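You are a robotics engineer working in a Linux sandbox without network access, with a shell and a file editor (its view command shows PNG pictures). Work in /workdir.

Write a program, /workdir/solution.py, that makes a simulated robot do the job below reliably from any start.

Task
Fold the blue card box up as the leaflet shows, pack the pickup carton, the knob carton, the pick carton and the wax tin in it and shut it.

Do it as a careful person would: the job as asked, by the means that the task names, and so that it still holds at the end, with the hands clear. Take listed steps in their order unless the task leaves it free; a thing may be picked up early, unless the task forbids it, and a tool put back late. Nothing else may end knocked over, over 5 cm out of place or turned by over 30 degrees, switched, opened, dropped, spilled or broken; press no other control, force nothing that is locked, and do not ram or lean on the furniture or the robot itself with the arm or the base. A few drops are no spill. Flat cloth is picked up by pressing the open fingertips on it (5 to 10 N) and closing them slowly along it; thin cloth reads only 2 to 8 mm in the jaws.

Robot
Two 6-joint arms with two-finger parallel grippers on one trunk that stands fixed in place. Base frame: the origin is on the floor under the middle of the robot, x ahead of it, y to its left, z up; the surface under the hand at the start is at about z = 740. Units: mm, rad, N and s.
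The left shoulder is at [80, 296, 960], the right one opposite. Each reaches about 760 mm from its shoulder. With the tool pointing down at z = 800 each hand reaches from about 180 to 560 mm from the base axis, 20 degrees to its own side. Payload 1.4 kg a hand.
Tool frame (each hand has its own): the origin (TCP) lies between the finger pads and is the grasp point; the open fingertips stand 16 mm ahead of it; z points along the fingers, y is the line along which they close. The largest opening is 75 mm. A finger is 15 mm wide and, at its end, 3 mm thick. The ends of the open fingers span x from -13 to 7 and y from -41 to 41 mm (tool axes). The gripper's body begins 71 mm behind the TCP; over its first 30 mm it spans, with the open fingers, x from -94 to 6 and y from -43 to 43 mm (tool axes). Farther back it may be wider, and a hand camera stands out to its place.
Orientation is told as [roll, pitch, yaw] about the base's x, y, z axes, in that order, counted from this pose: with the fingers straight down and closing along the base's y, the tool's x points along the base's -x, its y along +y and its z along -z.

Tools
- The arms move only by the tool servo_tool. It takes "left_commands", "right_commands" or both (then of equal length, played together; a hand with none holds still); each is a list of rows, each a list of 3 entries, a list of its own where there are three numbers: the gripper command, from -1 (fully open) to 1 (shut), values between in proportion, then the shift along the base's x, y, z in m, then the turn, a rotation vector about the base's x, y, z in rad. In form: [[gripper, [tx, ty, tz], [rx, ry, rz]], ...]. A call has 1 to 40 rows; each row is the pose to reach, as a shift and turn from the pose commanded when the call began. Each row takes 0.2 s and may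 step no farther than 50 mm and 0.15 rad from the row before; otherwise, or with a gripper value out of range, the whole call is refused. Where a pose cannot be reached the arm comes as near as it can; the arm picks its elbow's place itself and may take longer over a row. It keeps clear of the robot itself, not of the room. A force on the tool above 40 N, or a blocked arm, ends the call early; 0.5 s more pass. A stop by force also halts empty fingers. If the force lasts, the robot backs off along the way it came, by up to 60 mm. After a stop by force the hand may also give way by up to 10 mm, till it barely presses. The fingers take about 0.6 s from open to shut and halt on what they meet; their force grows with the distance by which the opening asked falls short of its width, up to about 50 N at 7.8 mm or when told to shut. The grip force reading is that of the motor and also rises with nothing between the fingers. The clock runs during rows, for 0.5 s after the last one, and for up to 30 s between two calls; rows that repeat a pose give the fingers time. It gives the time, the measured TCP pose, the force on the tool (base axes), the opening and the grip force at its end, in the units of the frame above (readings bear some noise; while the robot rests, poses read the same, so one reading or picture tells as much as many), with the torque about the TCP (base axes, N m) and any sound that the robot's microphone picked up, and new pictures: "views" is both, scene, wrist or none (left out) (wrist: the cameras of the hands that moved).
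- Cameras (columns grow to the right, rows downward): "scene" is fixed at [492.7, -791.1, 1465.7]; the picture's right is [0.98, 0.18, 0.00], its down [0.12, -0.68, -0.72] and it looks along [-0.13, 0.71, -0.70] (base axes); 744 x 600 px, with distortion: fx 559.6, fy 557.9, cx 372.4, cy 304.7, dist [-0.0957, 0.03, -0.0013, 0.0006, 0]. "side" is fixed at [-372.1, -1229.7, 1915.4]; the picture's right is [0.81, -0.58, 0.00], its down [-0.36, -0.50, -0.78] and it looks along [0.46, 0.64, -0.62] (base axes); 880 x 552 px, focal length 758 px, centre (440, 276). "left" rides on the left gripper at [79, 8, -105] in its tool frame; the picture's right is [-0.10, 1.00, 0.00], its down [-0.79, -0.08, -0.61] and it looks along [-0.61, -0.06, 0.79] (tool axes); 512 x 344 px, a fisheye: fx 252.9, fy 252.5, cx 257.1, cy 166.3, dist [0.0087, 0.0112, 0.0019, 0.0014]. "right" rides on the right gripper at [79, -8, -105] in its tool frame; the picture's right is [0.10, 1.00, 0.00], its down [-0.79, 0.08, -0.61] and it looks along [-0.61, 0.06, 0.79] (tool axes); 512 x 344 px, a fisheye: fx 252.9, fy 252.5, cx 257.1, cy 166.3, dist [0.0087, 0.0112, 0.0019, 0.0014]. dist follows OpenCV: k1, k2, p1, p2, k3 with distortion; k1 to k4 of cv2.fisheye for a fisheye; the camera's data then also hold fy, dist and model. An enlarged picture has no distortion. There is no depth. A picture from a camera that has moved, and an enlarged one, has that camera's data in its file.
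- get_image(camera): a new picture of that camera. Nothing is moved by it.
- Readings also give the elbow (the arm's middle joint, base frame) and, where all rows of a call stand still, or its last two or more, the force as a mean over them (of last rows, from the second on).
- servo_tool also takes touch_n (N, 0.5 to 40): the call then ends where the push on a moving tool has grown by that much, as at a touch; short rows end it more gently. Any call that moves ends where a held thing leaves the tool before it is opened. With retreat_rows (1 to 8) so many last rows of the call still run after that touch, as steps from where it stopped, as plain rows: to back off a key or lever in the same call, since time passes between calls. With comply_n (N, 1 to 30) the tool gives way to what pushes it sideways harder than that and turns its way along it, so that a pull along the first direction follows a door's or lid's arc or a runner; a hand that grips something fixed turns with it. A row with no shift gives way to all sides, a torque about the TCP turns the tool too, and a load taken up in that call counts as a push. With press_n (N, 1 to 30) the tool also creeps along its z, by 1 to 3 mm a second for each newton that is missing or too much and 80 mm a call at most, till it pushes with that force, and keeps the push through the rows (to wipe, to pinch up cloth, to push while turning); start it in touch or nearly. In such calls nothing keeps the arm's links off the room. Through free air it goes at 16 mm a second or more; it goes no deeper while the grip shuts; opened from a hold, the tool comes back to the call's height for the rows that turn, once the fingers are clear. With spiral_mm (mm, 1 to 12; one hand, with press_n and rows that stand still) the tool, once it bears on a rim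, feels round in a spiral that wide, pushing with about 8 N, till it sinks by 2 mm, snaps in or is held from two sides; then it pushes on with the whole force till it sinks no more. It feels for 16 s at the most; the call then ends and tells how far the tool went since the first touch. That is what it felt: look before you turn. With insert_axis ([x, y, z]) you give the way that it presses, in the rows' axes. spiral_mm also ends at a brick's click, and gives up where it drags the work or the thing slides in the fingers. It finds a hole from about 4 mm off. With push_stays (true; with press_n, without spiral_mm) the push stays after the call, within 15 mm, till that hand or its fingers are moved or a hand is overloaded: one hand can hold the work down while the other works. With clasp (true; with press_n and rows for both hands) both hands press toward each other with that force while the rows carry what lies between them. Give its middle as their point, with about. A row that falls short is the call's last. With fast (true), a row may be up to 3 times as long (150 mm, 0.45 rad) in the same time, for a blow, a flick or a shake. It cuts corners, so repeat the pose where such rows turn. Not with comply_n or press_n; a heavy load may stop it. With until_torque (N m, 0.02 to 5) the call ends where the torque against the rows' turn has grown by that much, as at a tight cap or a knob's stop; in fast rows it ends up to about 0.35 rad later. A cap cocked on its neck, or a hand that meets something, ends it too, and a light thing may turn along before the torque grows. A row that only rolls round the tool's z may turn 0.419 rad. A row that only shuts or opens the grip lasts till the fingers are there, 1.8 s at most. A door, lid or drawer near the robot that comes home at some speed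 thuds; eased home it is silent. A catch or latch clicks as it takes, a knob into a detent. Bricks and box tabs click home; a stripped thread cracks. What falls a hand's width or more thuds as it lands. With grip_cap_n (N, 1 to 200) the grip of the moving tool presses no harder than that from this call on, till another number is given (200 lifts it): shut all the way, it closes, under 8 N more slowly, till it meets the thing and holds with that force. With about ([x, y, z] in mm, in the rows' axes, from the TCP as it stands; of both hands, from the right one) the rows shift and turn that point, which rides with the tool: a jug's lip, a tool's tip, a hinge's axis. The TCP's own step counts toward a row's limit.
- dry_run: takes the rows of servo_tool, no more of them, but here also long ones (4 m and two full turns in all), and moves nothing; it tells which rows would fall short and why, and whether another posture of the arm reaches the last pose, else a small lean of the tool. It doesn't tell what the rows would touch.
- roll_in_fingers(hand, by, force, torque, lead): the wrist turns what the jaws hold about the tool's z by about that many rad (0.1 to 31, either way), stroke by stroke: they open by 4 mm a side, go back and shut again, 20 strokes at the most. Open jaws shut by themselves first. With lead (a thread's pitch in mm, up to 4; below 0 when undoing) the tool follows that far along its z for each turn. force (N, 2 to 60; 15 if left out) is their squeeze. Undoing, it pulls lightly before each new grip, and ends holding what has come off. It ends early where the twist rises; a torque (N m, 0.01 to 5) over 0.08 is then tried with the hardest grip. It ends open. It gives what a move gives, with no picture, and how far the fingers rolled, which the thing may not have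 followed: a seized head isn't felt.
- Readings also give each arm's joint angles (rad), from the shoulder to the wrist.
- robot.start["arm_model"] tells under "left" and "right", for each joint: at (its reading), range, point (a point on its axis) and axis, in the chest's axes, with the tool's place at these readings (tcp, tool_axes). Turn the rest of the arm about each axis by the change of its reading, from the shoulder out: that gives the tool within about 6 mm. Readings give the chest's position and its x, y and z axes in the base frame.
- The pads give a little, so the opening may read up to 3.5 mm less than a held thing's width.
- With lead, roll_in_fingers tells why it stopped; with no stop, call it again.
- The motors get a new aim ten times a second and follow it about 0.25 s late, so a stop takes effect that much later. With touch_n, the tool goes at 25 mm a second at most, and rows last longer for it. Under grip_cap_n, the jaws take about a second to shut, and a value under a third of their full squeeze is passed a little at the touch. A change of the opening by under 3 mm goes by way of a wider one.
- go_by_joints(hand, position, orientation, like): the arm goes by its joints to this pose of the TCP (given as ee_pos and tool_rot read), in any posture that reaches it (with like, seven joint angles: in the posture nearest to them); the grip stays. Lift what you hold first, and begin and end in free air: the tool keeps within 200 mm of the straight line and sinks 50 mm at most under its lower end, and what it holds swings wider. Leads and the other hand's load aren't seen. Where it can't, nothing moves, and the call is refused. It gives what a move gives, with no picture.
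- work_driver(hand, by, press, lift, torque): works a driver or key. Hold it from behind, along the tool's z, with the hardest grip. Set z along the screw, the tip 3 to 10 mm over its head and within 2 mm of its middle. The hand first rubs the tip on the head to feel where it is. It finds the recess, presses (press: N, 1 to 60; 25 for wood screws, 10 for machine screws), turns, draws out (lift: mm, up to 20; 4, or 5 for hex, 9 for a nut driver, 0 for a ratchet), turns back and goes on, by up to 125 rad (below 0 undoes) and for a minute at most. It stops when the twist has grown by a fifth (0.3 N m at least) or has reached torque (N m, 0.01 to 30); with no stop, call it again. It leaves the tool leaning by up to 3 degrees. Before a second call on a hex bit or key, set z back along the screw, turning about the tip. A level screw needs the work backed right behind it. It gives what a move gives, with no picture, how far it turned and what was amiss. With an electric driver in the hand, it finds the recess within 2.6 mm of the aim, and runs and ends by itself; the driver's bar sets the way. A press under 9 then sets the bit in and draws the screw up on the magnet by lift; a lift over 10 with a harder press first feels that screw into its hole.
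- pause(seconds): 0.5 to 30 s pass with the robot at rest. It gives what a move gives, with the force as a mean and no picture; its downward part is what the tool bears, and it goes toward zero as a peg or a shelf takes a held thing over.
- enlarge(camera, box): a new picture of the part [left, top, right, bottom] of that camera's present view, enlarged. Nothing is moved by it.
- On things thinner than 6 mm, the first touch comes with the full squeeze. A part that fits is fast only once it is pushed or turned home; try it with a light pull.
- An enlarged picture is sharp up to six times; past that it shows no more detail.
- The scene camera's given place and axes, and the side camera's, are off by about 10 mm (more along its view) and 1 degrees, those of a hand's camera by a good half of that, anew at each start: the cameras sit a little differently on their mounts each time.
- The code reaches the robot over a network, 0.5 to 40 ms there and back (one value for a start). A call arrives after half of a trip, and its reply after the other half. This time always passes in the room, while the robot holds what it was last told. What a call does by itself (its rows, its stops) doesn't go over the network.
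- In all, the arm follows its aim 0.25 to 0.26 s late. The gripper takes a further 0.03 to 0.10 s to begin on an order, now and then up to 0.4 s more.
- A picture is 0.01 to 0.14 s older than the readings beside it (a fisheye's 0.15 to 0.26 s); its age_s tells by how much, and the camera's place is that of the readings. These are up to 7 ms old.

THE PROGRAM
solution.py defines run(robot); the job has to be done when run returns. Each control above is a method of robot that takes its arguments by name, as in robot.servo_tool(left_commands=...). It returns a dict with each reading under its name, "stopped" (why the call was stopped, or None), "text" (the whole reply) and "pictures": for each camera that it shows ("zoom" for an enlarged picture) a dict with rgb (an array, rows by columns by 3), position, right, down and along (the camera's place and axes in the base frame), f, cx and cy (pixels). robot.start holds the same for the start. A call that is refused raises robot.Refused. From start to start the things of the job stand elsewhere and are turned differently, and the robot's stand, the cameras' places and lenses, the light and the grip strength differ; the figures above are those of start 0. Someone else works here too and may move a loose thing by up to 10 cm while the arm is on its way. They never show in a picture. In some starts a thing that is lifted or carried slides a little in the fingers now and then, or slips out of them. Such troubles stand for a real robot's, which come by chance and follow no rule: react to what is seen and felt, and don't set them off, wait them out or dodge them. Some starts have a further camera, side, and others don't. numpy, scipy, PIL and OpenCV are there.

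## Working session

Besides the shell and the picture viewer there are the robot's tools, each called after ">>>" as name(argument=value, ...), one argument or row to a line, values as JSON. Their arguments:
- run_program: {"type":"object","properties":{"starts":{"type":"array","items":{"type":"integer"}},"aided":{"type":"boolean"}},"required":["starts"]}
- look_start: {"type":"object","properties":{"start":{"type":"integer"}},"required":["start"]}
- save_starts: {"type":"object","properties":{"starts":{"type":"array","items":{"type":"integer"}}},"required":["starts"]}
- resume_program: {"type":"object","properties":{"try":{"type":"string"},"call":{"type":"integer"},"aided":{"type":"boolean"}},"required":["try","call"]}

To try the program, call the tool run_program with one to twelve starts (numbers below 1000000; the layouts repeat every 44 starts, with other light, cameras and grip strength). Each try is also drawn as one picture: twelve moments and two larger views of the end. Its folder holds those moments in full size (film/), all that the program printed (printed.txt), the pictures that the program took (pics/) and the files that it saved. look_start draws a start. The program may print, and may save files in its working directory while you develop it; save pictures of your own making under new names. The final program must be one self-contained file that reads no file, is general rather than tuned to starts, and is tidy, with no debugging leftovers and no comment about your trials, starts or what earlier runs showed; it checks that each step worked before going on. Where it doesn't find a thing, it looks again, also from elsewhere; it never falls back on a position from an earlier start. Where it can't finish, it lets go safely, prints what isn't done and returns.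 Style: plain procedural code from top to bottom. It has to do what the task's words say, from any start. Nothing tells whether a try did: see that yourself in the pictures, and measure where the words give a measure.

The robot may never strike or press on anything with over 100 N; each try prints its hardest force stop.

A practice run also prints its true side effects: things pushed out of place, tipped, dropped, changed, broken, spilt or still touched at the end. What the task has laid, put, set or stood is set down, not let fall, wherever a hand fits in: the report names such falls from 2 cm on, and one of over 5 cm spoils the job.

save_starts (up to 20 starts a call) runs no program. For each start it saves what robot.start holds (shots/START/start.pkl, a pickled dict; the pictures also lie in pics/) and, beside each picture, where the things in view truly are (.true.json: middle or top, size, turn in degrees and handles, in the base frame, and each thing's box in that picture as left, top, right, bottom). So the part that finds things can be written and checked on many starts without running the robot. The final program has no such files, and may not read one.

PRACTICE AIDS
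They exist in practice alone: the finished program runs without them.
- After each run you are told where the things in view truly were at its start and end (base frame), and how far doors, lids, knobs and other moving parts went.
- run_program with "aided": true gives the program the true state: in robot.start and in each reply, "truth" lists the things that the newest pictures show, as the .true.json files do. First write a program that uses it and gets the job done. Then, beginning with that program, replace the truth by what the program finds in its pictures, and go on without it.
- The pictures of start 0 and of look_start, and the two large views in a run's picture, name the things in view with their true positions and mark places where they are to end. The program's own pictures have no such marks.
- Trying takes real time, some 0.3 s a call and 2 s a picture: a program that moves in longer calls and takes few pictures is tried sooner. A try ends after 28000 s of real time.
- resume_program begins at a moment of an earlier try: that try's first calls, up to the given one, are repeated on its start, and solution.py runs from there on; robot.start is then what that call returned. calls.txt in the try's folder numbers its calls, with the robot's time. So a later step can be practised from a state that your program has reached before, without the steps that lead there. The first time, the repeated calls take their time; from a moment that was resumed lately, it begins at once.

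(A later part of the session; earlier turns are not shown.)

```bash
cd /workdir; cat dev/lib2.py
```

```text
# articulated box
PAN={'FW':('F',0,81.4,0,1),'WT':('FW',0,134.5,0,1),'IW':('WT',0,141.1,0,1),'BW':('F',0,-81.4,0,-1),'LID':('BW',0,-134.5,0,-1),'FL':('LID',0,-287.5,0,-1)}
for s_,n_ in((1,'+'),(-1,'-')):
    PAN.update({'S'+n_:('F',101.5*s_,0,s_,0),'FE'+n_:('S'+n_,0,78.2,0,1),'BE'+n_:('S'+n_,0,-78.2,0,-1),'W'+n_:('LID',97.1*s_,0,s_,0)})
SG={1:'+',-1:'-'}
def frame(n,st):
    if n=='F':
        R=rot(2,rad(st['th'])); t=np.array([st['x'],st['y'],741.5+st.get('z',0)])
        a=st.get('pitch',0)
        if a:
            c=np.array([0,81.4*np.sign(a),0]); Q=rot(0,-rad(a)); R,t=R@Q,t+R@(c-Q@c)
        return R,t
    par,u,v,du,dv=PAN[n]; R,t=frame(par,st); Q=rotv(rad(st.get(n,0))*np.array([dv,-du,0.])); c=np.array([u,v,0.])
    return R@Q,t+R@(c-Q@c)
def pt(n,st,u,v,w=0):
    R,t=frame(n,st); return R@[u,v,w]+t
def path(a,b,n):
    ks=set(a)|set(b)
    return [{k:a.get(k,0)+(b.get(k,0)-a.get(k,0))*(i+1)/n for k in ks} for i in range(n)]
ST={}
def sense(pic=True,say=False):
    """state from the truth"""
    if pic and not S['robot'].__class__.__name__=='Mock':
        zoom(np.array([ST.get('x',354),ST.get('y',-99)-60,760]),210)
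    for t in S['r'].get('truth',[]):
        n=t['name']
        if S['robot'].__class__.__name__=='Mock' and ST: break
        if n=='blue card box': ST.update(x=t['centre'][0],y=t['centre'][1],th=(t['yaw']+360)%360-180)
        elif 'now' in t and 'blue' in n: ST[AB[n[14:]]]=t['now']*SIGN.get(AB[n[14:]],1)
    usebox(ST)
    if say: print('ST',' '.join(f'{k}={v:.0f}' for k,v in ST.items() if abs(v)>1))
    return dict(ST)
SIGN={}
def usebox(st): B.update(o=np.array([st['x'],st['y'],740.]),R=rot(2,rad(st['th'])))
def expect(**k):
    ST.update(k)
def raise_to(h,z=900):
    p,R=A[h]['goal']; return (np.r_[p[:2],max(z,p[2])],R)
def lifted(h,pose,z):
    p,R=pose[:2]
    low=min((p+R@np.array(c))[2] for c in((0,40,16),(0,-40,16),(90,0,-115),(-94,43,-71),(-94,-43,-71)))
    return np.clip(ik(h,p+[0,0,max(0,z-low)],R)[0],Q_LO+0.05,Q_HI-0.05)
def travel(h,w,z=820,**k):
    """go over the top to waypoint w, by joint-space interpolation"""
    qa,qb=lifted(h,A[h]['goal'],z),lifted(h,w,z); n=int(np.abs(qb-qa).max()/0.1)+1
    mid=[fk(h,lifted(h,fk(h,qa+(qb-qa)*(i+1)/n),z)) for i in range(n)]
    return [fk(h,qa)]+[(*m,w[2],None,45) for m in mid]+[w]
def tipv(h,f):
    p,R=true(h); return L(p+R@[-3,f*S['r'][h+'_finger_gap']/2,16])
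def ang(n):
    for t in S['r'].get('truth',[]):
        if 'now' in t and 'blue' in t['name'] and AB[t['name'][14:]]==n: return t['now']
def wait(t): S['r']=S['robot'].pause(seconds=t)
def torque(h):
    """wrench that the hand exerts, from the joints' deflection, box axes, about the TCP"""
    q=ik(h,*meas(h))[0]; w=np.linalg.solve(jac(h,q).T,KP*(ik(h,*A[h]['cmd'])[0]-q)*1000)
    return (w[:3]@B['R']).round(0),(w[3:]@B['R']/1000).round(2)
def withm(w,M):
    w=list(w); w[3]=w[3]+np.r_[0,0,0,1000*np.array(M)]; return w
def axis(n,st):
    par,u,v,du,dv=PAN[n]; return frame(par,st)[0]@[dv,-du,0]
def hinge(n,st):
    """origin and axes (along hinge, outward, normal) of the unfolded panel n"""
    par,u,v,du,dv=PAN[n]; R,t=frame(par,st)
    return R@[u,v,0]+t,R@np.array([[dv,du,0],[-du,dv,0],[0,0,1.]])
def hway(H,p,lean,gap,f,flip,F=(0,0,0),ff=None,pitch=0,step=None):
    """tip of the outer (f=1) or inner (f=-1) finger at p in hinge axes; lean>0 tips the hand inward"""
    o,M=H; R=M@rot(0,rad(lean))@rot(1,rad(pitch))@rot(2,0 if flip>0 else np.pi)@R0; F=M@np.array(F,float); ff=f if ff is None else ff
    return (o+M@np.array(p,float)-R@[-3,f*flip*gap/2,16],R,gap,np.r_[F,np.cross(R@[-3,ff*flip*gap/2,16],F)],step)
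def htip(h,H,f,flip):
    p,R=true(h); return (p+R@[-3,f*flip*S['r'][h+'_finger_gap']/2,16]-H[0])@H[1]
WIDTH={'WT':57.5,'S':53.5,'W':45.9,'FL':44.5,'IW':50.9}
def hlean(h,H):
    z=true(h)[1][:,2]@H[1]; return np.degrees(np.arctan2(z[1],-z[2]))
def bestflip(h,H,t,top,pitch=0):
    return max((1,-1),key=lambda k:min(room_margin(h,*hway(H,(t,0,0),l,55,-1,k,pitch=pitch)[:2])[0] for l in (0,top)))
def report_tips(h,H,flip,n,t):
    r=S['r']; print(f"{t}:g{r[h+'_finger_gap']} f{r[h+'_finger_force']} l{hlean(h,H):.1f} o{htip(h,H,1,flip)[1:]} i{htip(h,H,-1,flip)[1:]} e{ang(n)}")
MOCK=lambda: type(S['robot']).__name__=='Mock'
def load(lean,N): return np.array([0,0,-min(N,8/max(0.1,np.sin(rad(lean))))])
def held(n,st,t,flip,r=20,gap=0,pitch=0,down=5,M=0,step=None):
    """the panel n between the fingertips, r from its hinge"""
    y=rad(st[n]); H=hinge(n,st)
    w=hway(H,(t,r*np.cos(y),r*np.sin(y)),st[n]-90,gap,0,flip,F=(0,0,-down),pitch=pitch,step=step)
    return withm(w,H[1][:,0]*M)
FINGER=np.array([(x,y*(3.5+.18*D),16-D) for D in range(0,46,3) for x in (7,-3,-13-.84*D) for y in (-1,1)])
def touch(n,st,u,v,R,F=0,clear=0,inside=None,step=None):
    """closed fingers against the outer face of panel n, the tip over (u,v)"""
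    Q,t=frame(n,st); P=(FINGER-[-3,0,16])@R.T@Q+[u,v,0]
    P=P[inside(P)] if inside else P
    p=Q@[u,v,-1.5-clear-P[:,2].max()]+t; f=Q[:,2]*F
    return (p-R@[-3,0,16],R,0,np.r_[f,np.cross(R@[-3,0,16],f)],step)
def press(h,p,R,N=14):
    go(h,*travel(h,at((p[0],p[1],9),R,0,x=-3),z=830)); settle(h,1.5,2)
    go(h,at((p[0],p[1],-2),R,0,x=-3),step=4); go(h,at((p[0],p[1],0),R,0,x=-3,F=(0,0,-N)),step=4)
def unpress(h):
    p,R=A[h]['goal']; go(h,(p+[0,0,2],R),step=8); go(h,fk(h,lifted(h,(p,R),830)))
def ear_way(n,st,yaw0=0,lean=20,over=125,pitch=0):
    s=1 if n[2]=='+' else -1; e=1 if n[0]=='F' else -1; Rb=rot(2,rad(st['th']))
    def w(y,F=None,clear=0,z=28):
        R=Rb@rotv(rad(np.array([-e*lean,pitch,0])))@rot(2,rad(yaw0+s*e*(max(y,55)-90)))@R0
        return touch(n,{**st,n:y},s*(101.5+z),e*(78.2+43),R,(0.44*y+8)*0.037 if F is None else F,clear,lambda P:s*P[:,0]<156)
    a=w(st.get(n,0),0,12); up=lambda x:(x[0]+[0,0,55],x[1],0)
    b=w(over-55,0,6)
    return [up(a),a],[w(y,z=np.interp(y,(80,over),(32,20))) for y in np.linspace(st.get(n,0),over,13)],[w(y,0,z=20) for y in np.linspace(over,over-55,5)[1:]]+[b,up(b)]
def push_ear(h,n,st,**k):
    a,b,c=ear_way(n,st,**k)
    go(h,*travel(h,a[0],z=830),a[1]); settle(h,2,1)
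    go(h,*b,step=12)
    H=A[h]; g=b[-1]
    for i in range(2):
        e=ik(h,*H['goal'])[0]-qtrue(h); H['lag']=np.clip(H['lag']+e,-3*FRIC,3*FRIC); go(h,g)
    print('over',angles()); wait(4)
    go(h,*c,step=20); print('done',angles())
def grip(h,g,n=1):
    H=A[h]; return play({h:[(*H['goal'],g,H.get('wr',np.zeros(6)))]*n})
def carry(h,n,st,nx,t=0):
    st={**st,n:90}; nx={**st,**nx}
    flip=max((1,-1),key=lambda f:min(room_margin(h,*held(n,s,t,f,r=25)[:2])[0] for s in (st,nx)))
    go(h,*travel(h,held(n,st,t,flip,r=80,gap=36,down=0),z=830),held(n,st,t,flip,r=25,gap=36,down=0)); settle(h,1.5,2); grip(h,0,6)
    go(h,*[held(n,s,t,flip,r=25,down=1) for s in path(st,nx,5)],step=20); settle(h,1.5,2)
    grip(h,36,3); go(h,held(n,nx,t,flip,r=80,gap=36,down=0))
    if MOCK(): ST.update(nx)
def park(h):
    s=SIDE[h]; go(h,*travel(h,(np.array([300,330.*s,930]),R0,None),z=850))
def nudge(h,s,st,pitch):
    n='S'+SG[s]; R=rot(2,rad(st['th']))@rotv(rad(np.array([-20,pitch,0])))@rot(2,rad(0 if s>0 else -90))@R0
    w=lambda y,F,clear=0: touch(n,{**st,n:y},s*(101.5+40),55,R,F,clear,lambda P:s*P[:,0]<155)
    a=w(75,0,6); up=(a[0]+[0,0,40],R,0)
    go(h,*travel(h,up,z=830),a); go(h,w(85,1),w(95,3),step=6); print('nudge',angles()); wait(1); go(h,w(90,0),a,up,step=10); print('after',angles())
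def front_way(st,u=0,yaw0=0,pitch=0):
    Rb=rot(2,rad(st['th'])); out=[]; i0=st.get('IW',15); f=1 if yaw0 else -1
    #            FW WT IW lean gap Fn Ft l
    K=np.array([(0,0,i0,28,0,0,0,48),(20,7,i0+12,28,0,2,0,40),(45,8,i0+14,28,0,3,0,36),(70,8,i0+14,28,0,3.5,0,28),(89,10,i0+16,28,60,6,1,17),
                (90,30,i0+18,25,60,10,3.5,18),(90,60,i0+18,18,56,10,3.5,22),(90,80,i0+20,8,46,10,3,26)],float)
    for x in np.arange(0,len(K)-0.99,0.5):
        k=[np.interp(x,range(len(K)),c) for c in K.T]; s={**st,'FW':k[0],'WT':k[1],'IW':k[2]}
        R=Rb@rot(1,rad(pitch))@rot(0,-rad(k[3]))@rot(2,rad(yaw0))@R0
        w=touch('IW',s,u,141.1+k[7],R,k[5],0,lambda P:P[:,1]<192.5)
        tip=w[0]+R@[-3,0,16]; g=k[4]; Q,t=frame('IW',s); F=Q@[0,k[6],k[5]]
        if x>=4: tip=Q@[u,141.1+k[7],-1.5]+t
        out.append((tip-R@[-3,f*g/2,16],R,g,np.r_[F,np.cross(R@[-3,f*g/2,16],F)]))
    R=Rb@rot(1,rad(pitch))@rot(2,rad(yaw0))@R0
    down=lambda z,g,N: (pt('F',st,u,82.9,z)-R@[-3,-f*g/2,16],R,g,np.r_[0,0,-N,np.cross(R@[-3,0,16],[0,0,-N])])
    return out,down
def lean_on(h,F):
    p,R=A[h]['goal']; F=B['R']@np.array(F,float); return (p,R,None,np.r_[F,np.cross(R@[-3,0,16],F)])
def moment(n,y): return 0.0045*(0.38*y+5.6)*1000*{'S':1,'W':0.75,'FL':1.1,'BW':1.3}[n.strip('+-')]
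def push(h,n,st,t,flip=None,verbose=False,hold=4,**k):
    a,b,c=push_way(n,st,t,flip,**k); H=hinge(n,st); pr=lambda t:report_tips(h,H,flip,n,t)
    go(h,*travel(h,a[0],z=830),a[1]); settle(h,1.5,2)
    if ang(n) is None: zh(h,flip,40)
    if verbose:
        for i,j in zip((0,2,4,6,8,11,14,17,20),(2,4,6,8,11,14,17,20,24)): go(h,*b[i:j],step=6); pr(j)
    else: go(h,*b[:4],step=6); go(h,*b[4:],step=8)
    for i in range(3):
        e=ik(h,*A[h]['goal'])[0]-qtrue(h); A[h]['lag']=np.clip(A[h]['lag']+e,-3*FRIC,3*FRIC); go(h,b[-1])
        if i==2: pr('over')
    wait(hold); go(h,*c,step=15); print('done',angles())
def push_way(n,st,t,flip,over=160,lean=0,pitch=0,g=30,extra=7,P=5):
    H=hinge(n,st); w=WIDTH[n.strip('+-')]; y0=st.get(n,0)
    def wp(y,load=1,clear=0,up=0,down=0):
        c,s=np.cos(rad(y)),np.sin(rad(y)); M=moment(n,y)*load
        if y<90:
            p=np.array([t,w*c+1.5*s+clear,max(-1,w*s-1.5*c-np.interp(y,(20,45,70,90),(11,7,8,15)))+up]); k=np.interp(y,(25,60),(1,0))
            F=k*np.array([0,-P,0.7*M/w])*load+(1-k)*np.array([0,-M/w*s,M/w*c])
        else:
            r=np.interp(y,(90,115,over),(w-17,w-23,w-15)); p=np.array([t,r*c+1.5*s+clear,r*s-1.5*c+up]); F=M/r*np.array([0,-s*np.interp(y,(110,over),(.9,.6)),c])+[0,0,-load*np.interp(y,(135,160),(0,extra))]
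        return hway(H,p,lean+np.interp(y,(45,80),(-8,0)),np.interp(y,(25,80),(w+14,g)),1,flip,F=F+[0,0,-down],pitch=pitch)
    back=0.62*(over-9)-12; y0=np.clip(y0,3,20)
    return ([wp(y0,0,9,60),wp(y0,0,9,4)],[wp(y0,0,8),wp(y0,0,0),wp(y0,.5),wp(y0)]+[wp(y) for y in np.r_[np.linspace(y0,30,5)[1:],np.linspace(30,over,17)[1:]]],
            [wp(y,0) for y in np.linspace(over,back,7)[1:]]+[wp(back,0,0,45)])
def lift(h,n,st,t,top=35,N=16,P=0,past=5,pitch=0,hold=2,verbose=False,flip=None):
    """pinch-roll: leaves the flat panel raised a little"""
    width=WIDTH[n.strip('+-')]; H=hinge(n,st); e=width+10; a=-2.6; flip=flip or bestflip(h,H,t,top,pitch); dz=0
    def pr(t): report_tips(h,H,flip,n,f"{t} F{S['r'][h+'_wrist_force'][2]:.0f}")
    w=lambda p,a,g,f,**k:hway(H,np.add(p,(0,0,dz)),a,g,f,flip,pitch=pitch,**k)
    sunk=lambda: 0 if MOCK() else true(h)[0][2]-A[h]['goal'][0][2]
    K=[(0,0,0),(0,0,.3),(0,0,.6),(0,-.3,1),(.4,-.6,1),(.9,-.8,1),(1.4,-1,1),(2,-1,1)][max(0,int((width-past+3.4*8-75)/3.4+1)):]
    g=width-past+3.4*len(K)
    go(h,*travel(h,w((t,e,40),a,g,1),z=830),w((t,e,6),a,g,1)); settle(h)
    if ang(n) is None: zh(h,flip,40)
    go(h,w((t,e,-5),a,g,1),w((t,e,-1.5),a,g,1,F=(0,0,-11),ff=0),step=4); dz+=sunk()-1
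    go(h,w((t,e,-1.5),a,g,1,F=(0,0,-N),ff=0),step=4); dz+=sunk(); l0=hlean(h,H)+np.degrees(3/g)
    if verbose: pr('down')
    for i,(rise,ff,k) in enumerate(K+[K[-1]]):
        if i==len(K) and S['r'][h+'_finger_force']>6.5: break
        g-=3.4 if i<len(K) else 3.1; e=max(e-2.2,width)
        if rise and not MOCK(): a+=np.clip(l0-np.degrees(3/g)+rise-hlean(h,H),-0.5,1.2)
        go(h,w((t,e,-1.5),a,g,1,F=(0,-P*k,-N),ff=ff))
        if verbose or i>=len(K)-1: pr(i)
    v=0 if MOCK() else width-S['r'][h+'_finger_gap']-3; N+=4
    wp=lambda a,g,z=1.5,N=N,dv=0,P=P+3: w((t,v+dv,z),a,g,-1,F=load(a,N)+[0,-np.clip(10.3+load(a,N)[2]*np.sin(rad(a)),0,P),0])
    W_=[wp(x,g,dv=3*np.cos(rad(x)),z=1.5+3*np.sin(rad(x))) for x in np.linspace(a,top,12)]
    if verbose:
        for i in (0,3,6): go(h,*W_[i:i+3],step=4); pr('roll')
        W_=W_[9:]
    go(h,*W_,step=4); pr('top')
    wait(hold)
    g0=min(75,width+16)
    go(h,wp(top,g0,N=6,P=0),wp(top,g0,9,0,-2,0),step=8); go(h,wp(top,g0,55,0,-5,0))
def push_way(n,st,t,flip,over=160,lean=0,pitch=0,g=30,extra=7,P=5):
    H=hinge(n,st); w=WIDTH[n.strip('+-')]; y0=np.clip(st.get(n,0),3,70); d=np.clip(w*np.sin(rad(y0))-2,4,13)
    def wp(y,load=1,clear=0,up=0):
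        c,s=np.cos(rad(y)),np.sin(rad(y)); M=moment(n,y)*load
        if y<90:
            p=np.array([t,w*c+1.5*s+clear,w*s-1.5*c-np.interp(y,(75,90),(d,d+2))+up]); k=np.interp(y,(30,75),(1,0))
            F=k*np.array([0,-P,0.5*M/w])*load+(1-k)*np.array([0,-1.3*M/w,0])
        else:
            r=np.interp(y,(90,120,over),(w-d-2,w-21,w-15)); p=np.array([t,r*c+1.5*s+clear,r*s-1.5*c+up]); F=M/r*np.array([0,-s*np.interp(y,(100,over),(1,.6)),c])+[0,0,-load*np.interp(y,(135,160),(0,extra))]
        return hway(H,p,lean+np.interp(y,(60,90),(-8,0)),np.interp(y,(25,80),(w+14,g)),1,flip,F=F,pitch=pitch)
    back=0.62*(over-9)-12
    return ([wp(y0,0,9,60),wp(y0,0,9,4)],[wp(y0,0,8),wp(y0,0,0),wp(y0,.5),wp(y0)]+[wp(y) for y in np.linspace(y0,over,21)[1:]],
            [wp(y,0) for y in np.linspace(over,back,7)[1:]]+[wp(back,0,0,45)])
def flap_grip(st,flip,gap,r=22,u=0,F=(0,0,0)):
    Q,t=frame('FL',st); z=Q[:,1]; y=flip*Q[:,2]; R=np.c_[np.cross(y,z),y,z]
    return (Q@[u,-287.5-r,0]+t-R@[-3,0,16],R,gap,np.r_[F,np.cross(R@[-3,0,16],F)])
def lid_tip(st,flip,F=0,clear=0,u=0,d=22):
    e=st['BW']+st['LID']; Rb=rot(2,rad(st['th'])); Q,t=frame('LID',st)
    R=Rb@rot(0,rad(np.interp(e,(60,120,180),(15,10,0))))@rot(2,0 if flip>0 else np.pi)@R0
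    up=-R[:,2] if e<75 else None
    if e<95:
        ridge=Q@[u,-287.5,0]+t; k=np.interp(e,(20,95),(2.1,1.5)); fwd=np.cross(-R[:,2],Rb[:,0])
        tip=ridge+R[:,2]*d-fwd*(k+3.5+.18*d*np.interp(e,(80,95),(1,0))+clear)
    else: tip=Q@[u,-287.5+d,-1.5-clear-3.5*abs(np.sin(rad(e+5)))]+t
    f=Q[:,2]*F+Rb[:,1]*F*np.interp(e,(20,70),(1.5,0))
    return (tip-R@[-3,0,16],R,0,np.r_[f,np.cross(R@[-3,0,16],f)])
```

```bash
cd /workdir; cat dev/plan.py; cat dev/e23.py; cat dev/mk.py; cat dev/mock.py
```

```text
# vectorised feasibility
BALLS=np.array([(1,60,0,60,30),(1,131,0,55,36),(1,190,0,60,28),(2,4,13,-2,41),(2,1,-17,-1,38),(2,71,0,-79,36),(2,67,0,-48,33),(3,-10,0,2,35),(3,0,0,-26,31),
 (4,-44,0,-110,30),(4,86,0,-124,15),(4,41,0,-116,7),(4,-5,35,-80,11),(4,-5,-35,-80,11),(4,-85,35,-80,11),(4,-85,-35,-80,11),(4,-45,35,-80,11),(4,-45,-35,-80,11),(4,-45,0,-50,18),(4,-8,0,-40,16),(4,-3,0,0,10)],float)
def vrot(a,t):
    c,s=np.cos(t),np.sin(t); M=np.zeros(t.shape+(3,3)); i,j=(a+1)%3,(a+2)%3
    M[...,a,a]=1; M[...,i,i]=c; M[...,j,j]=c; M[...,j,i]=s; M[...,i,j]=-s
    return M
def vik(h,p,R):
    s=SIDE[h]; R6=R@R0; W=p+R6@[44,0,166.3]-[60,300.*s,960]
    az=np.arctan2(W[...,1],W[...,0]); R1=vrot(2,az); M=np.swapaxes(R1,-1,-2)@R6
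    b=np.arcsin(np.clip(-M[...,1,2],-1,1)); a=np.arctan2(M[...,0,2],M[...,2,2]); c=np.arctan2(M[...,1,0],M[...,1,1])
    x=np.hypot(W[...,0],W[...,1])-20+74*np.sin(a); z=W[...,2]+74*np.cos(a)
    L1,L2=264,np.hypot(245,60); k=(x*x+z*z-L1*L1-L2*L2)/(2*L1*L2); e=np.arccos(np.clip(k,-1,1))
    q2=np.arctan2(x,z)-np.arctan2(L2*np.sin(e),L1+L2*np.cos(e)); d3=e-np.arctan2(245,60)
    q=Q_REF+np.stack([-s*az,q2,d3,a-q2-d3,s*b,s*c],-1)
    m=np.minimum(np.minimum(q-Q_LO,Q_HI-q).min(-1),(1-k)*3)
    R2=R1@vrot(1,q2); R3=R1@vrot(1,q2+d3); R4=R1@vrot(1,a); R5=R4@vrot(0,b)
    P3=[60,300.*s,960]+R1@[20,0,0]+R2@[0,0,264]; P4=P3+R3@[245,0,60]; P5=P4+R4@[0,0,-74]
    F={1:(P3,R3),2:(P4,R4),3:(P5,R5),4:(p,R)}
    return q,m,np.stack([F[int(b_[0])][0]+F[int(b_[0])][1]@b_[1:4] for b_ in BALLS],-2)
ROOM={'edge':190,'back':615,'left':150,'right':-520}
def room_margin(h,p,R,parts=False):
    """smallest clearance, mm (joint margin counts 4 mm a degree)"""
    q,m,b=vik(h,p,R); r=BALLS[:,4]
    d=np.maximum(np.maximum([-200,-480,845]-b,b-[160,480,905]),0)
    plate=(np.linalg.norm(d,axis=-1)-r).min(-1)-8
    table=(b[...,:-3,2]-r[:-3]-743).min(-1)+6
    leaf=((ROOM['back']+0.7*(b[...,2]-740)-b[...,0])*0.82-r).min(-1)
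    o=np.stack([np.degrees(m)*4-8,plate,table,leaf],-1)
    return (o if parts else o.min(-1)),b
def apart(a,b):
    r=BALLS[:,4]
    return (np.linalg.norm(a[...,:,None,:]-b[...,None,:,:],axis=-1)-r[:,None]-r).min((-1,-2))
def placed(G,w):
    """waypoint(s) made for the box at the origin, for each placement (x,y,th) of G"""
    Rz=vrot(2,rad(G[:,2]))[:,None]; p=np.array([x[0] for x in w]); R=np.array([x[1] for x in w])
    return (Rz@p[...,None])[...,0]+np.c_[G[:,:2],0*G[:,0]][:,None],Rz@R
SHAPE={'F':[(101.5,81.4),(-101.5,81.4),(-101.5,-81.4),(101.5,-81.4)],'FW':[(101.5,81.4),(101.5,134.5),(-101.5,134.5),(-101.5,81.4)],'WT':[(98.5,134.5),(98.5,141.1),(-98.5,141.1),(-98.5,134.5)],
 'IW':[(98.5,141.1),(96.5,192),(-96.5,192),(-98.5,141.1)],'BW':[(101.5,-81.4),(-101.5,-81.4),(-101.5,-134.5),(101.5,-134.5)],'LID':[(97.1,-134.5),(-97.1,-134.5),(-97.1,-287.5),(97.1,-287.5)],
 'FL':[(92,-287.5),(-92,-287.5),(-81,-332),(81,-332)]}
for s_,n_ in SG.items():
    for k_,v_ in {'S':[(101.5,78.2),(101.5,-78.2),(155,-78.2),(155,78.2)],'FE':[(103.5,78.2),(153.5,78.2),(153.5,118),(143,137.5),(103.5,137.5)],'BE':[(104.5,-78.2),(104.5,-137.5),(143,-137.5),(153.5,-118),(153.5,-78.2)],
                  'W':[(97.1,-139.5),(97.1,-281),(143,-262),(143,-187),(131,-165.5),(117,-150),(105,-142)]}.items():
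        SHAPE[k_+n_]=[(u*s_,v) for u,v in v_][::s_]
def corners(st): return np.array([pt(n,st,u,v) for n,P in SHAPE.items() for u,v in P])
def foot_margin(G,st):
    c=corners({**st,'x':0,'y':0,'th':0}); P=c@np.swapaxes(vrot(2,rad(G[:,2])),-1,-2)+np.c_[G[:,:2],0*G[:,0]][:,None]
    return np.stack([(ROOM['back']+0.7*(P[...,2]-742)-P[...,0]).min(1)-5,ROOM['left']-P[...,1].max(1),P[...,1].min(1)-ROOM['right'],G[:,0]-ROOM['edge']-70],-1)
GRID=np.array([(x,y,t) for x in range(250,561,15) for y in range(-300,41,20) for t in range(-90,51,10)],float)
O={'x':0,'y':0,'th':0}
def score(ways,st,G=GRID,cap=30):
    m=foot_margin(G,st).min(-1); ok=m>0; G=G[ok]; o=np.minimum(m[ok]+10,cap); B_=[]
    for h,w in ways.items():
        a,b=room_margin(h,*placed(G,w)); o=np.minimum(o,a.min(1)); B_.append(b)
    if len(B_)==2:
        k=o>0
        o[k]=np.minimum(o[k],apart(B_[0][k],B_[1][k]).min(1)-5)
    m[:]=-99; m[ok]=o
    return m
def report(tag,m,G=GRID,thr=10):
    k=m>thr
    if k.any(): print(tag,'n',k.sum(),'best',round(m.max()),G[m.argmax()],'x',G[k,0].min(),G[k,0].max(),'y',G[k,1].min(),G[k,1].max(),'th',G[k,2].min(),G[k,2].max())
    else: print(tag,'none; best',round(m.max()),G[m.argmax()])
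def surface(st,names=None):
    out=[]
    for n,P in SHAPE.items():
        if names and n not in names: continue
        P=np.array(P); Q=np.vstack([np.linspace(a,b,int(np.linalg.norm(b-a)/22)+2)[:-1] for a,b in zip(P,np.roll(P,-1,0))]); Q=np.vstack([Q,(Q+P.mean(0))/2])
        R,t=frame(n,st); out.append(np.c_[Q,0*Q[:,0]]@R.T+t)
    out=np.vstack(out); return out[out[:,2]>752]
def off_points(b,P):
    if not len(P): return np.full(b.shape[:-2],99.)
    return (np.sqrt(np.maximum(0,(b*b).sum(-1)[...,None]+(P*P).sum(-1)-2*b@P.T)).min(-1)-BALLS[:,4]).min(-1)
def commanded(h,w):
    q=ik(h,*w[:2])[0]
    return fk(h,q+jac(h,q).T@w[3]/1000/KP) if len(w)>3 and w[3] is not None else w[:2]
def way_margin(h,way):
    P=[w[:2] for w in way]+[commanded(h,w) for w in way]
    m,b=room_margin(h,np.array([p[0] for p in P]),np.array([p[1] for p in P]),True)
    return min(m[:len(way)].min(),m[:,0].min()+8),b
def off_arm(b,other):
    o=other.reshape(-1,3); r=np.tile(BALLS[:,4],len(other))
    return ((np.sqrt(np.maximum(0,(b*b).sum(-1)[...,None]+(o*o).sum(-1)-2*b@o.T))-r).min(-1)-BALLS[:,4]).min(-1)
LEANS=[(0,0)]+[(l*np.cos(a),l*np.sin(a)) for l in (15,28,40) for a in rad(np.arange(0,360,30))]
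HOLD=[(np.hypot(*l),rotv(rad(np.array([-l[1],l[0],0])))@rot(2,rad(y))@R0) for l in LEANS for y in range(-180,180,30)]
HOLD_LEAN,HOLD_R=np.array([x[0] for x in HOLD]),np.array([x[1] for x in HOLD])
def holder(h,st,spots,other,P):
    tips=np.array([pt('F',st,u,v,1.5) for u,v in spots]); i,j=np.divmod(np.arange(len(tips)*len(HOLD)),len(HOLD))
    R=HOLD_R[j]; p=tips[i]-R@[-3,0,16]; m,b=room_margin(h,p,R); cost=(HOLD_LEAN[j]/12)**2; k=np.where(m>0)[0]
    if not len(k): return -99,None,None
    m=np.minimum(m[k],off_points(b[k],P)+8); k,m=k[m>0],m[m>0]
    if not len(k): return -99,None,None
    m=np.minimum(m,off_arm(b[k],other)-8); s=np.minimum(m,25)-cost[k]+0.02*m; n=s.argmax()
    return s[n],spots[i[k[n]]],R[k[n]]
FLOOR=[(u,v) for u in (-65,-30,0,30,65) for v in (-50,0,50)]
def plan_push(n,st,spots=FLOOR,hands=('right','left'),ts=(-45,0,45),**k):
    P=np.vstack([surface({**st,n:y}) for y in (st.get(n,15),90,125,160)]); best=(-999,)
    for h in hands:
        for t in ts:
            for flip in (1,-1):
                for pitch in (0,-15,15):
                    m,b=way_margin(h,push_way(n,st,t,flip,pitch=pitch,**k)[1][3::5]); m=min(m,25)-abs(pitch)/3-abs(t-ts[1])/20
                    if m<=max(0,best[0]): continue
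                    s,p,R=holder(OTHER[h],st,spots,b,P)
                    s=min(s,25)+m-25 if min(s,m)>0 else min(s,m)
                    if s>best[0]: best=(s,h,t,flip,pitch,p,R)
    return best
OTHER={'left':'right','right':'left'}
def two_push(n,st,verbose=False,**k):
    s,h,t,flip,pitch,p,R=plan_push(n,st,**k); print('plan',n,round(s),h,t,flip,pitch,p,R[:,2]@B['R']*100)
    o=OTHER[h]; lean=np.degrees(np.arccos(-R[2,2]))
    park(h); press(o,p,R,-load(lean,18)[2]); st=sense()
    go(o,lean_on(o,load(lean,18)+2.5*hinge(n,st)[1][:,1]@B['R']))
    push(h,n,st,t,flip,verbose,pitch=pitch,over=k.get('over',160),extra=k.get('extra',7 if n[0]=='S' else 2)); park(h); unpress(o); park(o)
def plan_ear(n,st,over):
    P=np.vstack([surface({**st,n:y}) for y in (0,90,over)]); best=(-999,)
    for h in SIDE:
        for yaw0 in (0,180):
            for lean in (20,35):
                for pitch in (0,-15,15,-30,30):
                    a,w,c=ear_way(n,st,yaw0,lean,over,pitch)
                    m,b=way_margin(h,a+w[3::3]); m=min(m,25)-abs(pitch)/8-(lean-20)/5
                    if m<=max(0,best[0]): continue
                    s,p,R=holder(OTHER[h],st,FLOOR,b,P)
                    s=min(s,25)+m-25 if min(s,m)>0 else min(s,m)
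                    if s>best[0]: best=(s,h,dict(yaw0=yaw0,lean=lean,pitch=pitch,over=over),p,R)
    return best
def two_ear(n,st,over):
    s,h,k,p,R=plan_ear(n,st,over); print('plan',n,round(s),h,k,p,R[:,2]@B['R']*100)
    o=OTHER[h]; lean=np.degrees(np.arccos(-R[2,2]))
    park(h); press(o,p,R,-load(lean,14)[2]); st=sense()
    push_ear(h,n,st,**k); park(h); unpress(o); park(o)
LIDSPOTS=[(u,v) for u in (-60,-30,0,30,60) for v in (-150,-185,-220)]
def run(robot):
    init(robot); h='right'; st=sense(False)
    if MOCK(): ST.update(x=385,y=2,th=1); park('right'); park('left')
    ST.update({'FW':90,'WT':88,'IW':92,'FE+':90,'FE-':90,'S+':90,'S-':90,'BE+':57,'BE-':74,'W+':93,'FL':102,'W-':91,'BW':0,'LID':0}); st=sense()
    def pr(i): sense(); print(i,tipv(h,0)[1:],np.round(S['r'][h+'_wrist_force'][1:]),*[f'{n}{ang(n)}' for n in ('BW','LID','FL','W+','W-','BE+','BE-')],angles()[:22] if 'box' in angles() else '')
    press('left',(0,10),ori(0,0,28),12)
    way=[{**st,'BW':b,'LID':b/8} for b in np.linspace(0,42,9)]
    flip=max((1,-1),key=lambda f:min(room_margin(h,*flap_grip(s,f,0)[:2])[0] for s in way))
    go(h,*travel(h,flap_grip(st,flip,30,r=75),z=830),flap_grip(st,flip,30)); settle(h,1.5,2); grip(h,0,5); pr('pinch')
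    go(h,*[flap_grip(s,flip,0,F=frame('LID',s)[0][:,2]*1.2) for s in way[1:]],step=12); wait(2); pr('up')
    back=[{**st,'BW':b,'LID':1} for b in (35,28,22)]
    go(h,*[flap_grip(s,flip,0) for s in back],step=12); grip(h,30,3); go(h,flap_grip(back[-1],flip,30,r=75)); grip(h,0,3); pr('free'); st=sense()
    a=lid_tip(st,flip,0,12); go(h,*travel(h,(a[0]+[0,0,80],a[1],0),z=870),a); settle(h,2,1)
    K=np.array([(st['BW'],st['LID']),(45,14),(65,30),(78,45)])
    for i in range(3):
        go(h,*[lid_tip({**st,'BW':b,'LID':l},flip,1.3) for b,l in np.linspace(K[i],K[i+1],5)],step=15); pr(K[i+1])
    wait(2); go(h,*[lid_tip({**st,'BW':b,'LID':l},flip,0,c) for b,l,c in np.linspace((78,45,0),(42,20,15),6)],step=20); pr('back')
"""mk.py eN [run call]: build solution.py, embedding the commanded poses of that moment"""
import sys,glob,pickle,re,numpy as np
src=open('/workdir/dev/lib1.py').read()+open('/workdir/dev/lib2.py').read()+open('/workdir/dev/plan.py').read()
if len(sys.argv)>2:
    d=glob.glob('/workdir/runs/'+sys.argv[2]+'*')[0]; call=int(sys.argv[3])
    line=[l for l in open(d+'/calls.txt') if re.match(r'\s*%d\b'%call,l)][0]; print(line[:150])
    t=float(re.search(r'(\d+\.\d+) ?s',line).group(1))
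    log=[l for l in pickle.load(open(d+'/log.pkl','rb')) if isinstance(l,tuple)]
    cmd={}
    for l in log:
        if l[-1]<=t+0.06: cmd[l[0]]=l[1].tolist(); tt=l[-1]
    print('log time',tt,'call time',t)
    src+=f'RESUME={cmd!r}\n'
src+=open(f'/workdir/dev/{sys.argv[1]}.py').read()
open('/workdir/solution.py','w').write(src)
import sys,pickle,os,numpy as np
from scipy.spatial.transform import Rotation as Rot
R0=np.diag([-1.,1,-1])
class Refused(Exception): pass
class Mock:
    Refused=Refused
    def __init__(s,start):
        s.start=pickle.load(open(f'/workdir/shots/{start}/start.pkl','rb')); s.r=dict(s.start); s.n=0; s.traj=[]
        import json
        s.start['truth']=s.r['truth']=json.load(open(f'/workdir/shots/{start}/pics/000_scene.true.json'))['things']
        s.P={h:(np.array(s.r[h+'_ee_pos']),Rot.from_euler('xyz',s.r[h+'_tool_rot']).as_matrix()@R0) for h in('left','right')}
    def servo_tool(s,**k):
        s.r=dict(s.r); s.n+=1; P0=dict(s.P)
        n=max(len(k.get(h+'_commands',[])) for h in s.P)
        for i in range(n):
          for h in s.P:
            if h+'_commands' not in k: continue
            g,t,w=k[h+'_commands'][i]; p,R=P0[h][0]+1000*np.array(t),Rot.from_rotvec(w).as_matrix()@P0[h][1]
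            assert np.linalg.norm(p-s.P[h][0])<50 and Rot.from_matrix(R@s.P[h][1].T).magnitude()<0.15,'step'
            s.P[h]=(p,R); s.r[h+"_finger_gap"]=(1-g)*37.5; s.r[h+"_finger_force"]=7
            s.r[h+'_ee_pos']=p.round(1).tolist(); s.r[h+'_tool_rot']=Rot.from_matrix(R@R0).as_euler('xyz').tolist()
          s.traj.append((s.n,dict(s.P),{h:s.r[h+'_finger_gap'] for h in s.P}))
        s.r['time']+=0.2*n+0.5; s.r['text']='time'
        return s.r
    def pause(s,seconds): return s.r
    def get_image(s,camera): return s.r
    def enlarge(s,camera,box): return {**s.r,'pictures':{'zoom':s.r['pictures'][camera]}}
if __name__=='__main__':
    src=open('/workdir/solution.py').read(); os.makedirs('/tmp/mock',exist_ok=True); os.chdir('/tmp/mock')
    g={}; exec(src,g); g['show']=lambda *a:None
    m=Mock(int(sys.argv[1]) if len(sys.argv)>1 else 0)
    try: g['run'](m); print('mock ok',m.n,'calls',round(m.r['time']),'s')
    except SystemExit: print('mock FAILED at call',m.n+1)
    k={}; exec(open('/workdir/dev/lib1.py').read()+open('/workdir/dev/coll.py').read(),k)
    bad={}
    for n,P,_ in m.traj:
        c=k['clearance'](P['left'],P['right']); b=min(k['body_clear'](h,P[h]) for h in P)
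        if c<6 or b<10: o=bad.get(n,(99,99)); bad[n]=(min(o[0],round(c)),min(o[1],round(b)))
    print('tight (call: arms, body)',bad)
```

```bash
cd /workdir; for e in 14 15 16 17 18 20; do echo "--- e$e"; cat dev/e$e.py; done; cat dev/mont.py dev/camutil.py dev/flatfit.py dev/coll.py; ls pics runs | head -100
```

```text
--- e14
def run(robot):
    init(robot); h='left'; st=sense(False)
    if MOCK():
        st=dict(x=380,y=-105,th=-8,IW=13); usebox(st); press('right',(0,-25),ori(0,0,-20))
    A['right']['wr']=lean_on('right',(0,0,-14))[3]
    W_,down=front_way(st,u=0)
    a=W_[0]; a0=(a[0]+B['R']@[0,10,0],a[1],0)
    go(h,*travel(h,(a0[0]+[0,0,40],a[1],0),z=830),a0); settle(h,2,1)
    def pr(i): print(i,tipv(h,-1)[1:],tipv(h,1)[1:],S['r'][h+'_finger_force'],np.round(S['r'][h+'_wrist_force'][1:]),*[f'{n}{ang(n)}' for n in ('FW','WT','IW','FE+','FE-','S+','S-')],angles()[:22] if 'box' in angles() else '')
    pr('s'); go(h,*W_[:7],step=10); pr(6)
    go('right',lean_on('right',(0,3,-18)))
    for i,w in enumerate(W_[7:],7):
        go(h,w,step=10); pr(i)
    zoom(W(0,70,40),110)
    go('right',lean_on('right',(0,0,-14)))
    for z,N in ((40,12),(25,14),(12,14)): go(h,down(z,38,N),step=6); pr(z)
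    zoom(W(0,70,40),110)
    go(h,down(14,38,2)); go(h,down(14,24,2),step=3); pr('24'); go(h,down(14,12,2),step=3); pr('12')
    grip(h,0,5); pr('shut'); zoom(W(0,70,40),110)
    grip(h,40,3); p,R=A[h]['goal']; go(h,(p+[0,0,90],R)); park(h); unpress('right'); park('right'); sense(say=True)
--- e15
def run(robot):
    init(robot); h='right'; st=sense(False)
    lift(h,'S+',st,-20,top=35); st=sense()
    two_push('S+',st); st=sense()
    carry(h,'S+',st,dict(x=370,y=-105,th=-5)); st=sense()
    lift(h,'S-',st,-20,top=35); st=sense()
    two_push('S-',st,True); st=sense()
    lift(h,'IW',st,0,top=40); st=sense(say=True)
    press(h,(0,-25),ori(0,0,-20)); st=sense()
    for n in ('FE+','FE-'): push_ear('left',n,st,pitch=-20 if n=='FE+' else 10)
    st=sense(say=True)
--- e16
def run(robot):
    init(robot); h='right'; st=sense(False)
    if MOCK(): ST.update(x=380,y=-105,th=-8); ST['S+']=ST['S-']=88; st=sense()
    lift(h,'WT',st,0,top=40); st=sense(say=True)
    press(h,(0,-25),ori(0,0,-20)); st=sense(); h='left'
    for s in (1,-1):
        push_ear(h,'FE'+SG[s],st,pitch=-20 if s>0 else 10,over=145); nudge(h,s,st,-22 if s>0 else 0)
    st=sense(say=True)
    W_=front_way(st,u=0)
    a=W_[0]; a0=(a[0]+B['R']@[0,10,3],a[1],0)
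    go(h,*travel(h,(a0[0]+[0,0,40],a[1],0),z=830),a0); settle(h,2,1)
    def pr(i): print(i,tipv(h,-1)[1:],tipv(h,1)[1:],S['r'][h+'_finger_force'],round(S['r'][h+'_wrist_force'][2]),*[f'{n}{ang(n)}' for n in ('FW','WT','IW','FE+','FE-','S+','S-')])
    go(h,*W_[:6],step=10)
    for i,w in enumerate(W_[6:],6):
        go(h,w,step=10); pr(i)
        if i%3==0: zoom(W(0,70,40),110)
    grip(h,0,5); pr('shut'); zoom(W(0,70,40),110)
    grip(h,50,3); p,R=A[h]['goal']; go(h,(p+[0,0,90],R)); park(h); unpress('right'); park('right'); sense(say=True)
--- e17
def run(robot):
    init(robot); h='left'; st=sense(False)
    if MOCK():
        ST.update(x=380,y=-105,th=-8); st=sense(); go(h,*travel(h,front_way(st)[0][-1]))
    W_,down=front_way(st,u=0)
    def pr(i): print(i,tipv(h,-1)[1:],S['r'][h+'_finger_gap'],S['r'][h+'_finger_force'],round(S['r'][h+'_wrist_force'][2]),*[f'{n}{ang(n)}' for n in ('FW','WT','IW')],angles()[:22] if 'box' in angles() else '')
    go(h,down(7,38,0),step=6); settle(h,1.5,2); pr('down')
    for g in (28,18,11): go(h,down(7,g,2),step=3); pr(g)
    grip(h,0,5); pr('squeeze')
    go(h,down(4,0,22),step=3); pr('load')
    grip(h,7,3); pr('7'); wait(1); pr('7')
    grip(h,10.5,3); pr('ease'); wait(1); pr('ease')
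    go(h,down(3,10.5,0),step=3)
    grip(h,24,3); pr('open'); grip(h,40,2); pr('open'); p,R=A[h]['goal']; go(h,(p+[0,0,70],R)); grip(h,0,4); pr('up')
    R=ori(0); go(h,at((0,76.5,62),R,0,x=-3)); settle(h); go(h,at((0,76.5,52),R,0,x=-3),step=4); pr('touch')
    for N in (15,28): go(h,at((0,76.5,54),R,0,x=-3,F=(0,0,-N)),step=4); pr('press')
    unpress(h); pr('up'); zoom(W(0,70,40),110); park(h)
--- e18
def run(robot):
    init(robot); h='left'; st=sense(False)
    if MOCK(): ST.update(x=383,y=-100,th=-9); park('right')
    ST.update({'FW':90,'WT':88,'IW':92,'FE+':90,'FE-':90,'S+':90,'S-':90,'BE+':-13,'BE-':-38}); st=sense()
    carry('left','FW',st,dict(x=385,y=0,th=0),t=0); st=sense(say=True)
    for n in ('BE+','BE-'): two_ear(n,st,130); st=sense()
    for s in (1,-1):
        n='W'+SG[s]
        t=float((pt('LID',st,0,-222)-hinge(n,st)[0])@hinge(n,st)[1][:,0])
        lift('right',n,st,t,top=38); st=sense()
        two_push(n,st,spots=LIDSPOTS,ts=(t-20,t,t+20),over=135); st=sense()
    lift('right','FL',st,0,top=40); st=sense()
    two_push('FL',st,spots=LIDSPOTS,over=168); st=sense(say=True)
--- e20
def run(robot):
    init(robot); h='right'; st=sense(False)
    if MOCK(): ST.update(x=385,y=4,th=0); park('right'); park('left')
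    ST.update({'FW':90,'WT':88,'IW':92,'FE+':90,'FE-':90,'S+':90,'S-':90,'BE+':57,'BE-':74,'W+':93,'FL':102,'W-':25}); st=sense(say=True)
    two_push('W-',st,True,spots=LIDSPOTS,ts=(-203,-210),over=156); st=sense()
import sys,glob,os
from PIL import Image, ImageDraw, ImageEnhance
import numpy as np
def mont(files,cols=3,w=520,out='/tmp/m.png',gamma=1.0,rot=True):
    ims=[]
    for f in files:
        im=Image.open(f).convert('RGB')
        if rot and ('_left' in f or '_right' in f): im=im.rotate(180)
        im=im.resize((w,int(im.size[1]*w/im.size[0])),Image.LANCZOS)
        if gamma!=1: im=Image.fromarray((255*(np.array(im)/255.)**gamma).astype(np.uint8))
        ImageDraw.Draw(im).text((3,3),os.path.basename(f)[:-4],fill=(255,255,0))
        ims.append(im)
    h=max(i.size[1] for i in ims); n=(len(ims)+cols-1)//cols
    W=Image.new('RGB',(w*min(cols,len(ims)),h*n))
    for i,im in enumerate(ims): W.paste(im,(i%cols*w,i//cols*h))
    W.save(out)
if __name__=='__main__':
    # mont.py run pattern cols width gamma [from to step]
    a=sys.argv
    d=sorted(glob.glob('/workdir/runs/*'))[-1] if a[1]=='last' else sorted(glob.glob('/workdir/runs/'+a[1]+'*'))[-1]
    fs=sorted(f for p in a[2].split(',') for f in glob.glob(d+'/'+('' if '/' in p else 'pics/')+p+'.png'))
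    fs=[f for f in fs if not os.path.basename(f).startswith('000_') or '000' in a[2]]
    if len(a)>6: fs=fs[slice(*[int(x) if x else None for x in a[6].split(':')])]
    print(d,len(fs))
    mont(fs,int(a[3]),int(a[4]),gamma=float(a[5]) if len(a)>5 else 0.75)
import numpy as np, json, cv2
from PIL import Image
def load(path):
    j=json.load(open(path.replace('.png','.json')))
    for k in ('position','right','down','along','dist'):
        if k in j: j[k]=np.array(j[k],float)
    j['rgb']=np.array(Image.open(path).convert('RGB'))
    return j
def project(c,P):
    P=np.asarray(P,float)-c['position']
    x,y,z=P@c['right'],P@c['down'],P@c['along']
    m=c.get('model')
    if m=='fisheye':
        r=np.hypot(x,y)+1e-9; t=np.arctan2(r,z); k=c['dist']
        d=t*(1+k[0]*t**2+k[1]*t**4+k[2]*t**6+k[3]*t**8)
        a,b=x/r*d,y/r*d
    else:
        a,b=x/z,y/z
        if m=='radial':
            k1,k2,p1,p2,k3=c['dist']; r2=a*a+b*b; s=1+k1*r2+k2*r2*r2+k3*r2**3
            a,b=a*s+2*p1*a*b+p2*(r2+2*a*a),b*s+p1*(r2+2*b*b)+2*p2*a*b
    return np.stack([c['f']*a+c['cx'],c.get('fy',c['f'])*b+c['cy']],-1)
def topview(c,o,th,ur,vr,s,z=743):
    u,v=np.meshgrid(np.arange(ur[0],ur[1],1/s),np.arange(vr[1],vr[0],-1/s))
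    P=np.stack([o[0]+u*np.cos(th)-v*np.sin(th),o[1]+u*np.sin(th)+v*np.cos(th),0*u+z],-1)
    q=project(c,P).astype(np.float32)
    return cv2.remap(c['rgb'],q[...,0],q[...,1],cv2.INTER_CUBIC)
import sys; sys.path.insert(0,'/workdir/dev')
from camutil import *
from scipy.spatial.transform import Rotation as Rot
from scipy.optimize import least_squares
from scipy.ndimage import map_coordinates, gaussian_filter
HALF=np.array([(0,192),(39,192),(40,195),(71,195),(72,192),(96.5,192),(98.5,141.1),(98.5,134.5),(101.5,134.5),(101.5,78.2),(103.5,78.2),(103.5,137.5),(143,137.5),(153.5,118),(153.5,78.2),(155,78.2),(155,-78.2),(153.5,-78.2),(153.5,-118),(143,-137.5),(104.5,-137.5),(104.5,-78.2),(101.5,-78.2),(101.5,-134.5),(97.1,-134.5),(97.1,-139.5),(105,-142),(117,-151),(131,-166),(143,-187),(143,-262),(97.1,-280),(97.1,-287.5),(92,-287.5),(81,-332),(0,-332)],float)
def outline(H): return np.vstack([H,(H*[-1,1])[::-1][1:-1]])
def blueness(rgb):
    a=rgb.astype(np.float32)
    return (a[...,2]-a[...,0])/(a.sum(-1)+30)
def moved(c,x):
    d=dict(c); R=Rot.from_rotvec(x[3:6]).as_matrix()
    d['position']=c['position']+x[:3]
    for k in('right','down','along'): d[k]=R@c[k]
    return d
def samples(O,step=5):
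    P=[];N=[];I=[]
    for i,(a,b) in enumerate(zip(O,np.roll(O,-1,0))):
        L=np.linalg.norm(b-a)
        if L<7: continue
        t=(b-a)/L
        for s in np.linspace(3,L-3,max(2,int(L/step))): P.append(a+t*s);N.append([-t[1],t[0]]);I.append(i)
    return np.array(P),np.array(N),np.array(I)
def W(P,pose,z=743):
    c,s=np.cos(pose[2]),np.sin(pose[2])
    return np.stack([pose[0]+c*P[:,0]-s*P[:,1],pose[1]+s*P[:,0]+c*P[:,1],0*P[:,0]+z],-1)
def fit(c,pose,H=HALF,ranges=(30,30,16,10,6,4,3,3)):
    B=gaussian_filter(blueness(c['rgb']),0.6); bl=np.median(B[B>0.05]); 
    bright=c['rgb'].astype(np.float32)
    P,N,I=samples(outline(H)); 
    slit=(abs(abs(P[:,0])-102.5)<2.6)&(abs(N[:,0])>.9)&(abs(P[:,1])<139)
    P,N,I=P[~slit],N[~slit],I[~slit]
    X=W(P,pose); X2=W(P+N,pose); x=np.zeros(6); h,w=B.shape
    E=gaussian_filter(bright[...,2]-0.8*bright[...,0],0.6)
    for rg in ranges:
        d=moved(c,x); q=project(d,X); T=project(d,W(P+np.c_[N[:,1],-N[:,0]],pose))-q; n=np.c_[-T[:,1],T[:,0]]; n*=np.sign(((project(d,X2)-q)*n).sum(1))[:,None]; n/=np.linalg.norm(n,axis=1)[:,None]
        s=np.arange(-rg-3,rg+3.01,0.25); pts=q[:,None]+n[:,None]*s[None,:,None]
        pr=map_coordinates(E,[pts[...,1],pts[...,0]],order=1,cval=np.nan); pb=map_coordinates(B,[pts[...,1],pts[...,0]],order=1,cval=np.nan)
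        g=pr[:,8:-16]-pr[:,16:-8]; g=np.where((pb[:,:-24]>0.5*bl)&(pb[:,24:]<-0.12),g,0); g=np.nan_to_num(g)
        k=g.argmax(1); ok=(g.max(1)>8)&(k>0)&(k<g.shape[1]-1)&((X-d['position'])@d['along']>20)
        e=q+n*s[12:-12][k][:,None]
        f=lambda x:np.r_[((project(moved(c,x),X[ok])-e[ok])*n[ok]).sum(1),x[:3]/30,x[3:]/0.15]
        r=least_squares(f,x,loss='cauchy',f_scale=max(0.5,rg/6),x_scale=[1,1,1,.003,.003,.003]); x=r.x
    res=f(x)[:-6]
    sc=((project(moved(c,x),X2)-project(moved(c,x),X))*n).sum(1)[ok]
    return x,moved(c,x),res,I[ok],sc
def draw(c,pose,H=HALF,k=2):
    im=cv2.resize(c['rgb'],None,fx=k,fy=k,interpolation=cv2.INTER_CUBIC)
    P,_,_=samples(outline(H),3); q=(project(c,W(P,pose))+.5)*k-.5
    for a in q: cv2.circle(im,(int(round(a[0])),int(round(a[1]))),1,(255,255,0),-1)
    return im
def frames(h,q):
    s=SIDE[h]; d=np.asarray(q)-Q_REF
    R1=rot(2,-s*d[0]); P2=np.array([60,300.*s,960])+R1@[20,0,0]
    R2=R1@rot(1,d[1]); P3=P2+R2@[0,0,264]
    R3=R2@rot(1,d[2]); P4=P3+R3@[245,0,60]
    R4=R3@rot(1,d[3]); P5=P4+R4@[0,0,-74]
    R5=R4@rot(0,s*d[4]); R6=R5@rot(2,s*d[5])
    return [(P2,R2),(P3,R3),(P4,R4),(P5,R5),(P5+R6@[-44,0,-166.3],R6@R0)]
FI,SC,SR,FS=pickle.load(open('/workdir/dev/spheres.pkl','rb'))
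def balls(h,pose):
    F=frames(h,ik(h,*pose)[0]); c=SC+(37.5*FS)[:,None]*[0,1,0]
    return np.array([F[i][0]+F[i][1]@x for i,x in zip(FI,c)])
def clearance(l,r):
    return (np.linalg.norm(balls('left',l)[:,None]-balls('right',r),axis=-1)-SR[:,None]-SR).min()
def body_clear(h,pose):
    b=balls(h,pose); d=np.maximum(np.maximum([-200,-480,845]-b,b-[160,480,905]),0)
    return (np.linalg.norm(d,axis=1)-SR).min()
pics:

runs:
002_start0
003_start0
004_start0
005_start0
006_start0
007_start0
008_start0
009_start0
010_start0
011_start0
012_start0
013_start0
014_start0
015_start0
016_start0
017_start0
018_start0
019_start0
020_start0
021_start0
022_start0
023_start0
024_start0
025_start0
026_start0
027_start0
028_start0
029_start0
030_start0
031_start0
032_start0
033_start0
034_start0
035_start0
036_start0
037_start0
038_start0
039_start0
040_start0
041_start0
042_start0
043_start0
044_start0
045_start0
046_start0
047_start0
048_start0
049_start0
050_start0
051_start0
052_start0
053_start0
054_start0
055_start0
056_start0
057_start0
058_start0
059_start0
060_start0
061_start0
062_start0
063_start0
064_start0
065_start0
066_start0
067_start0
068_start0
069_start0
070_start0
071_start0
```

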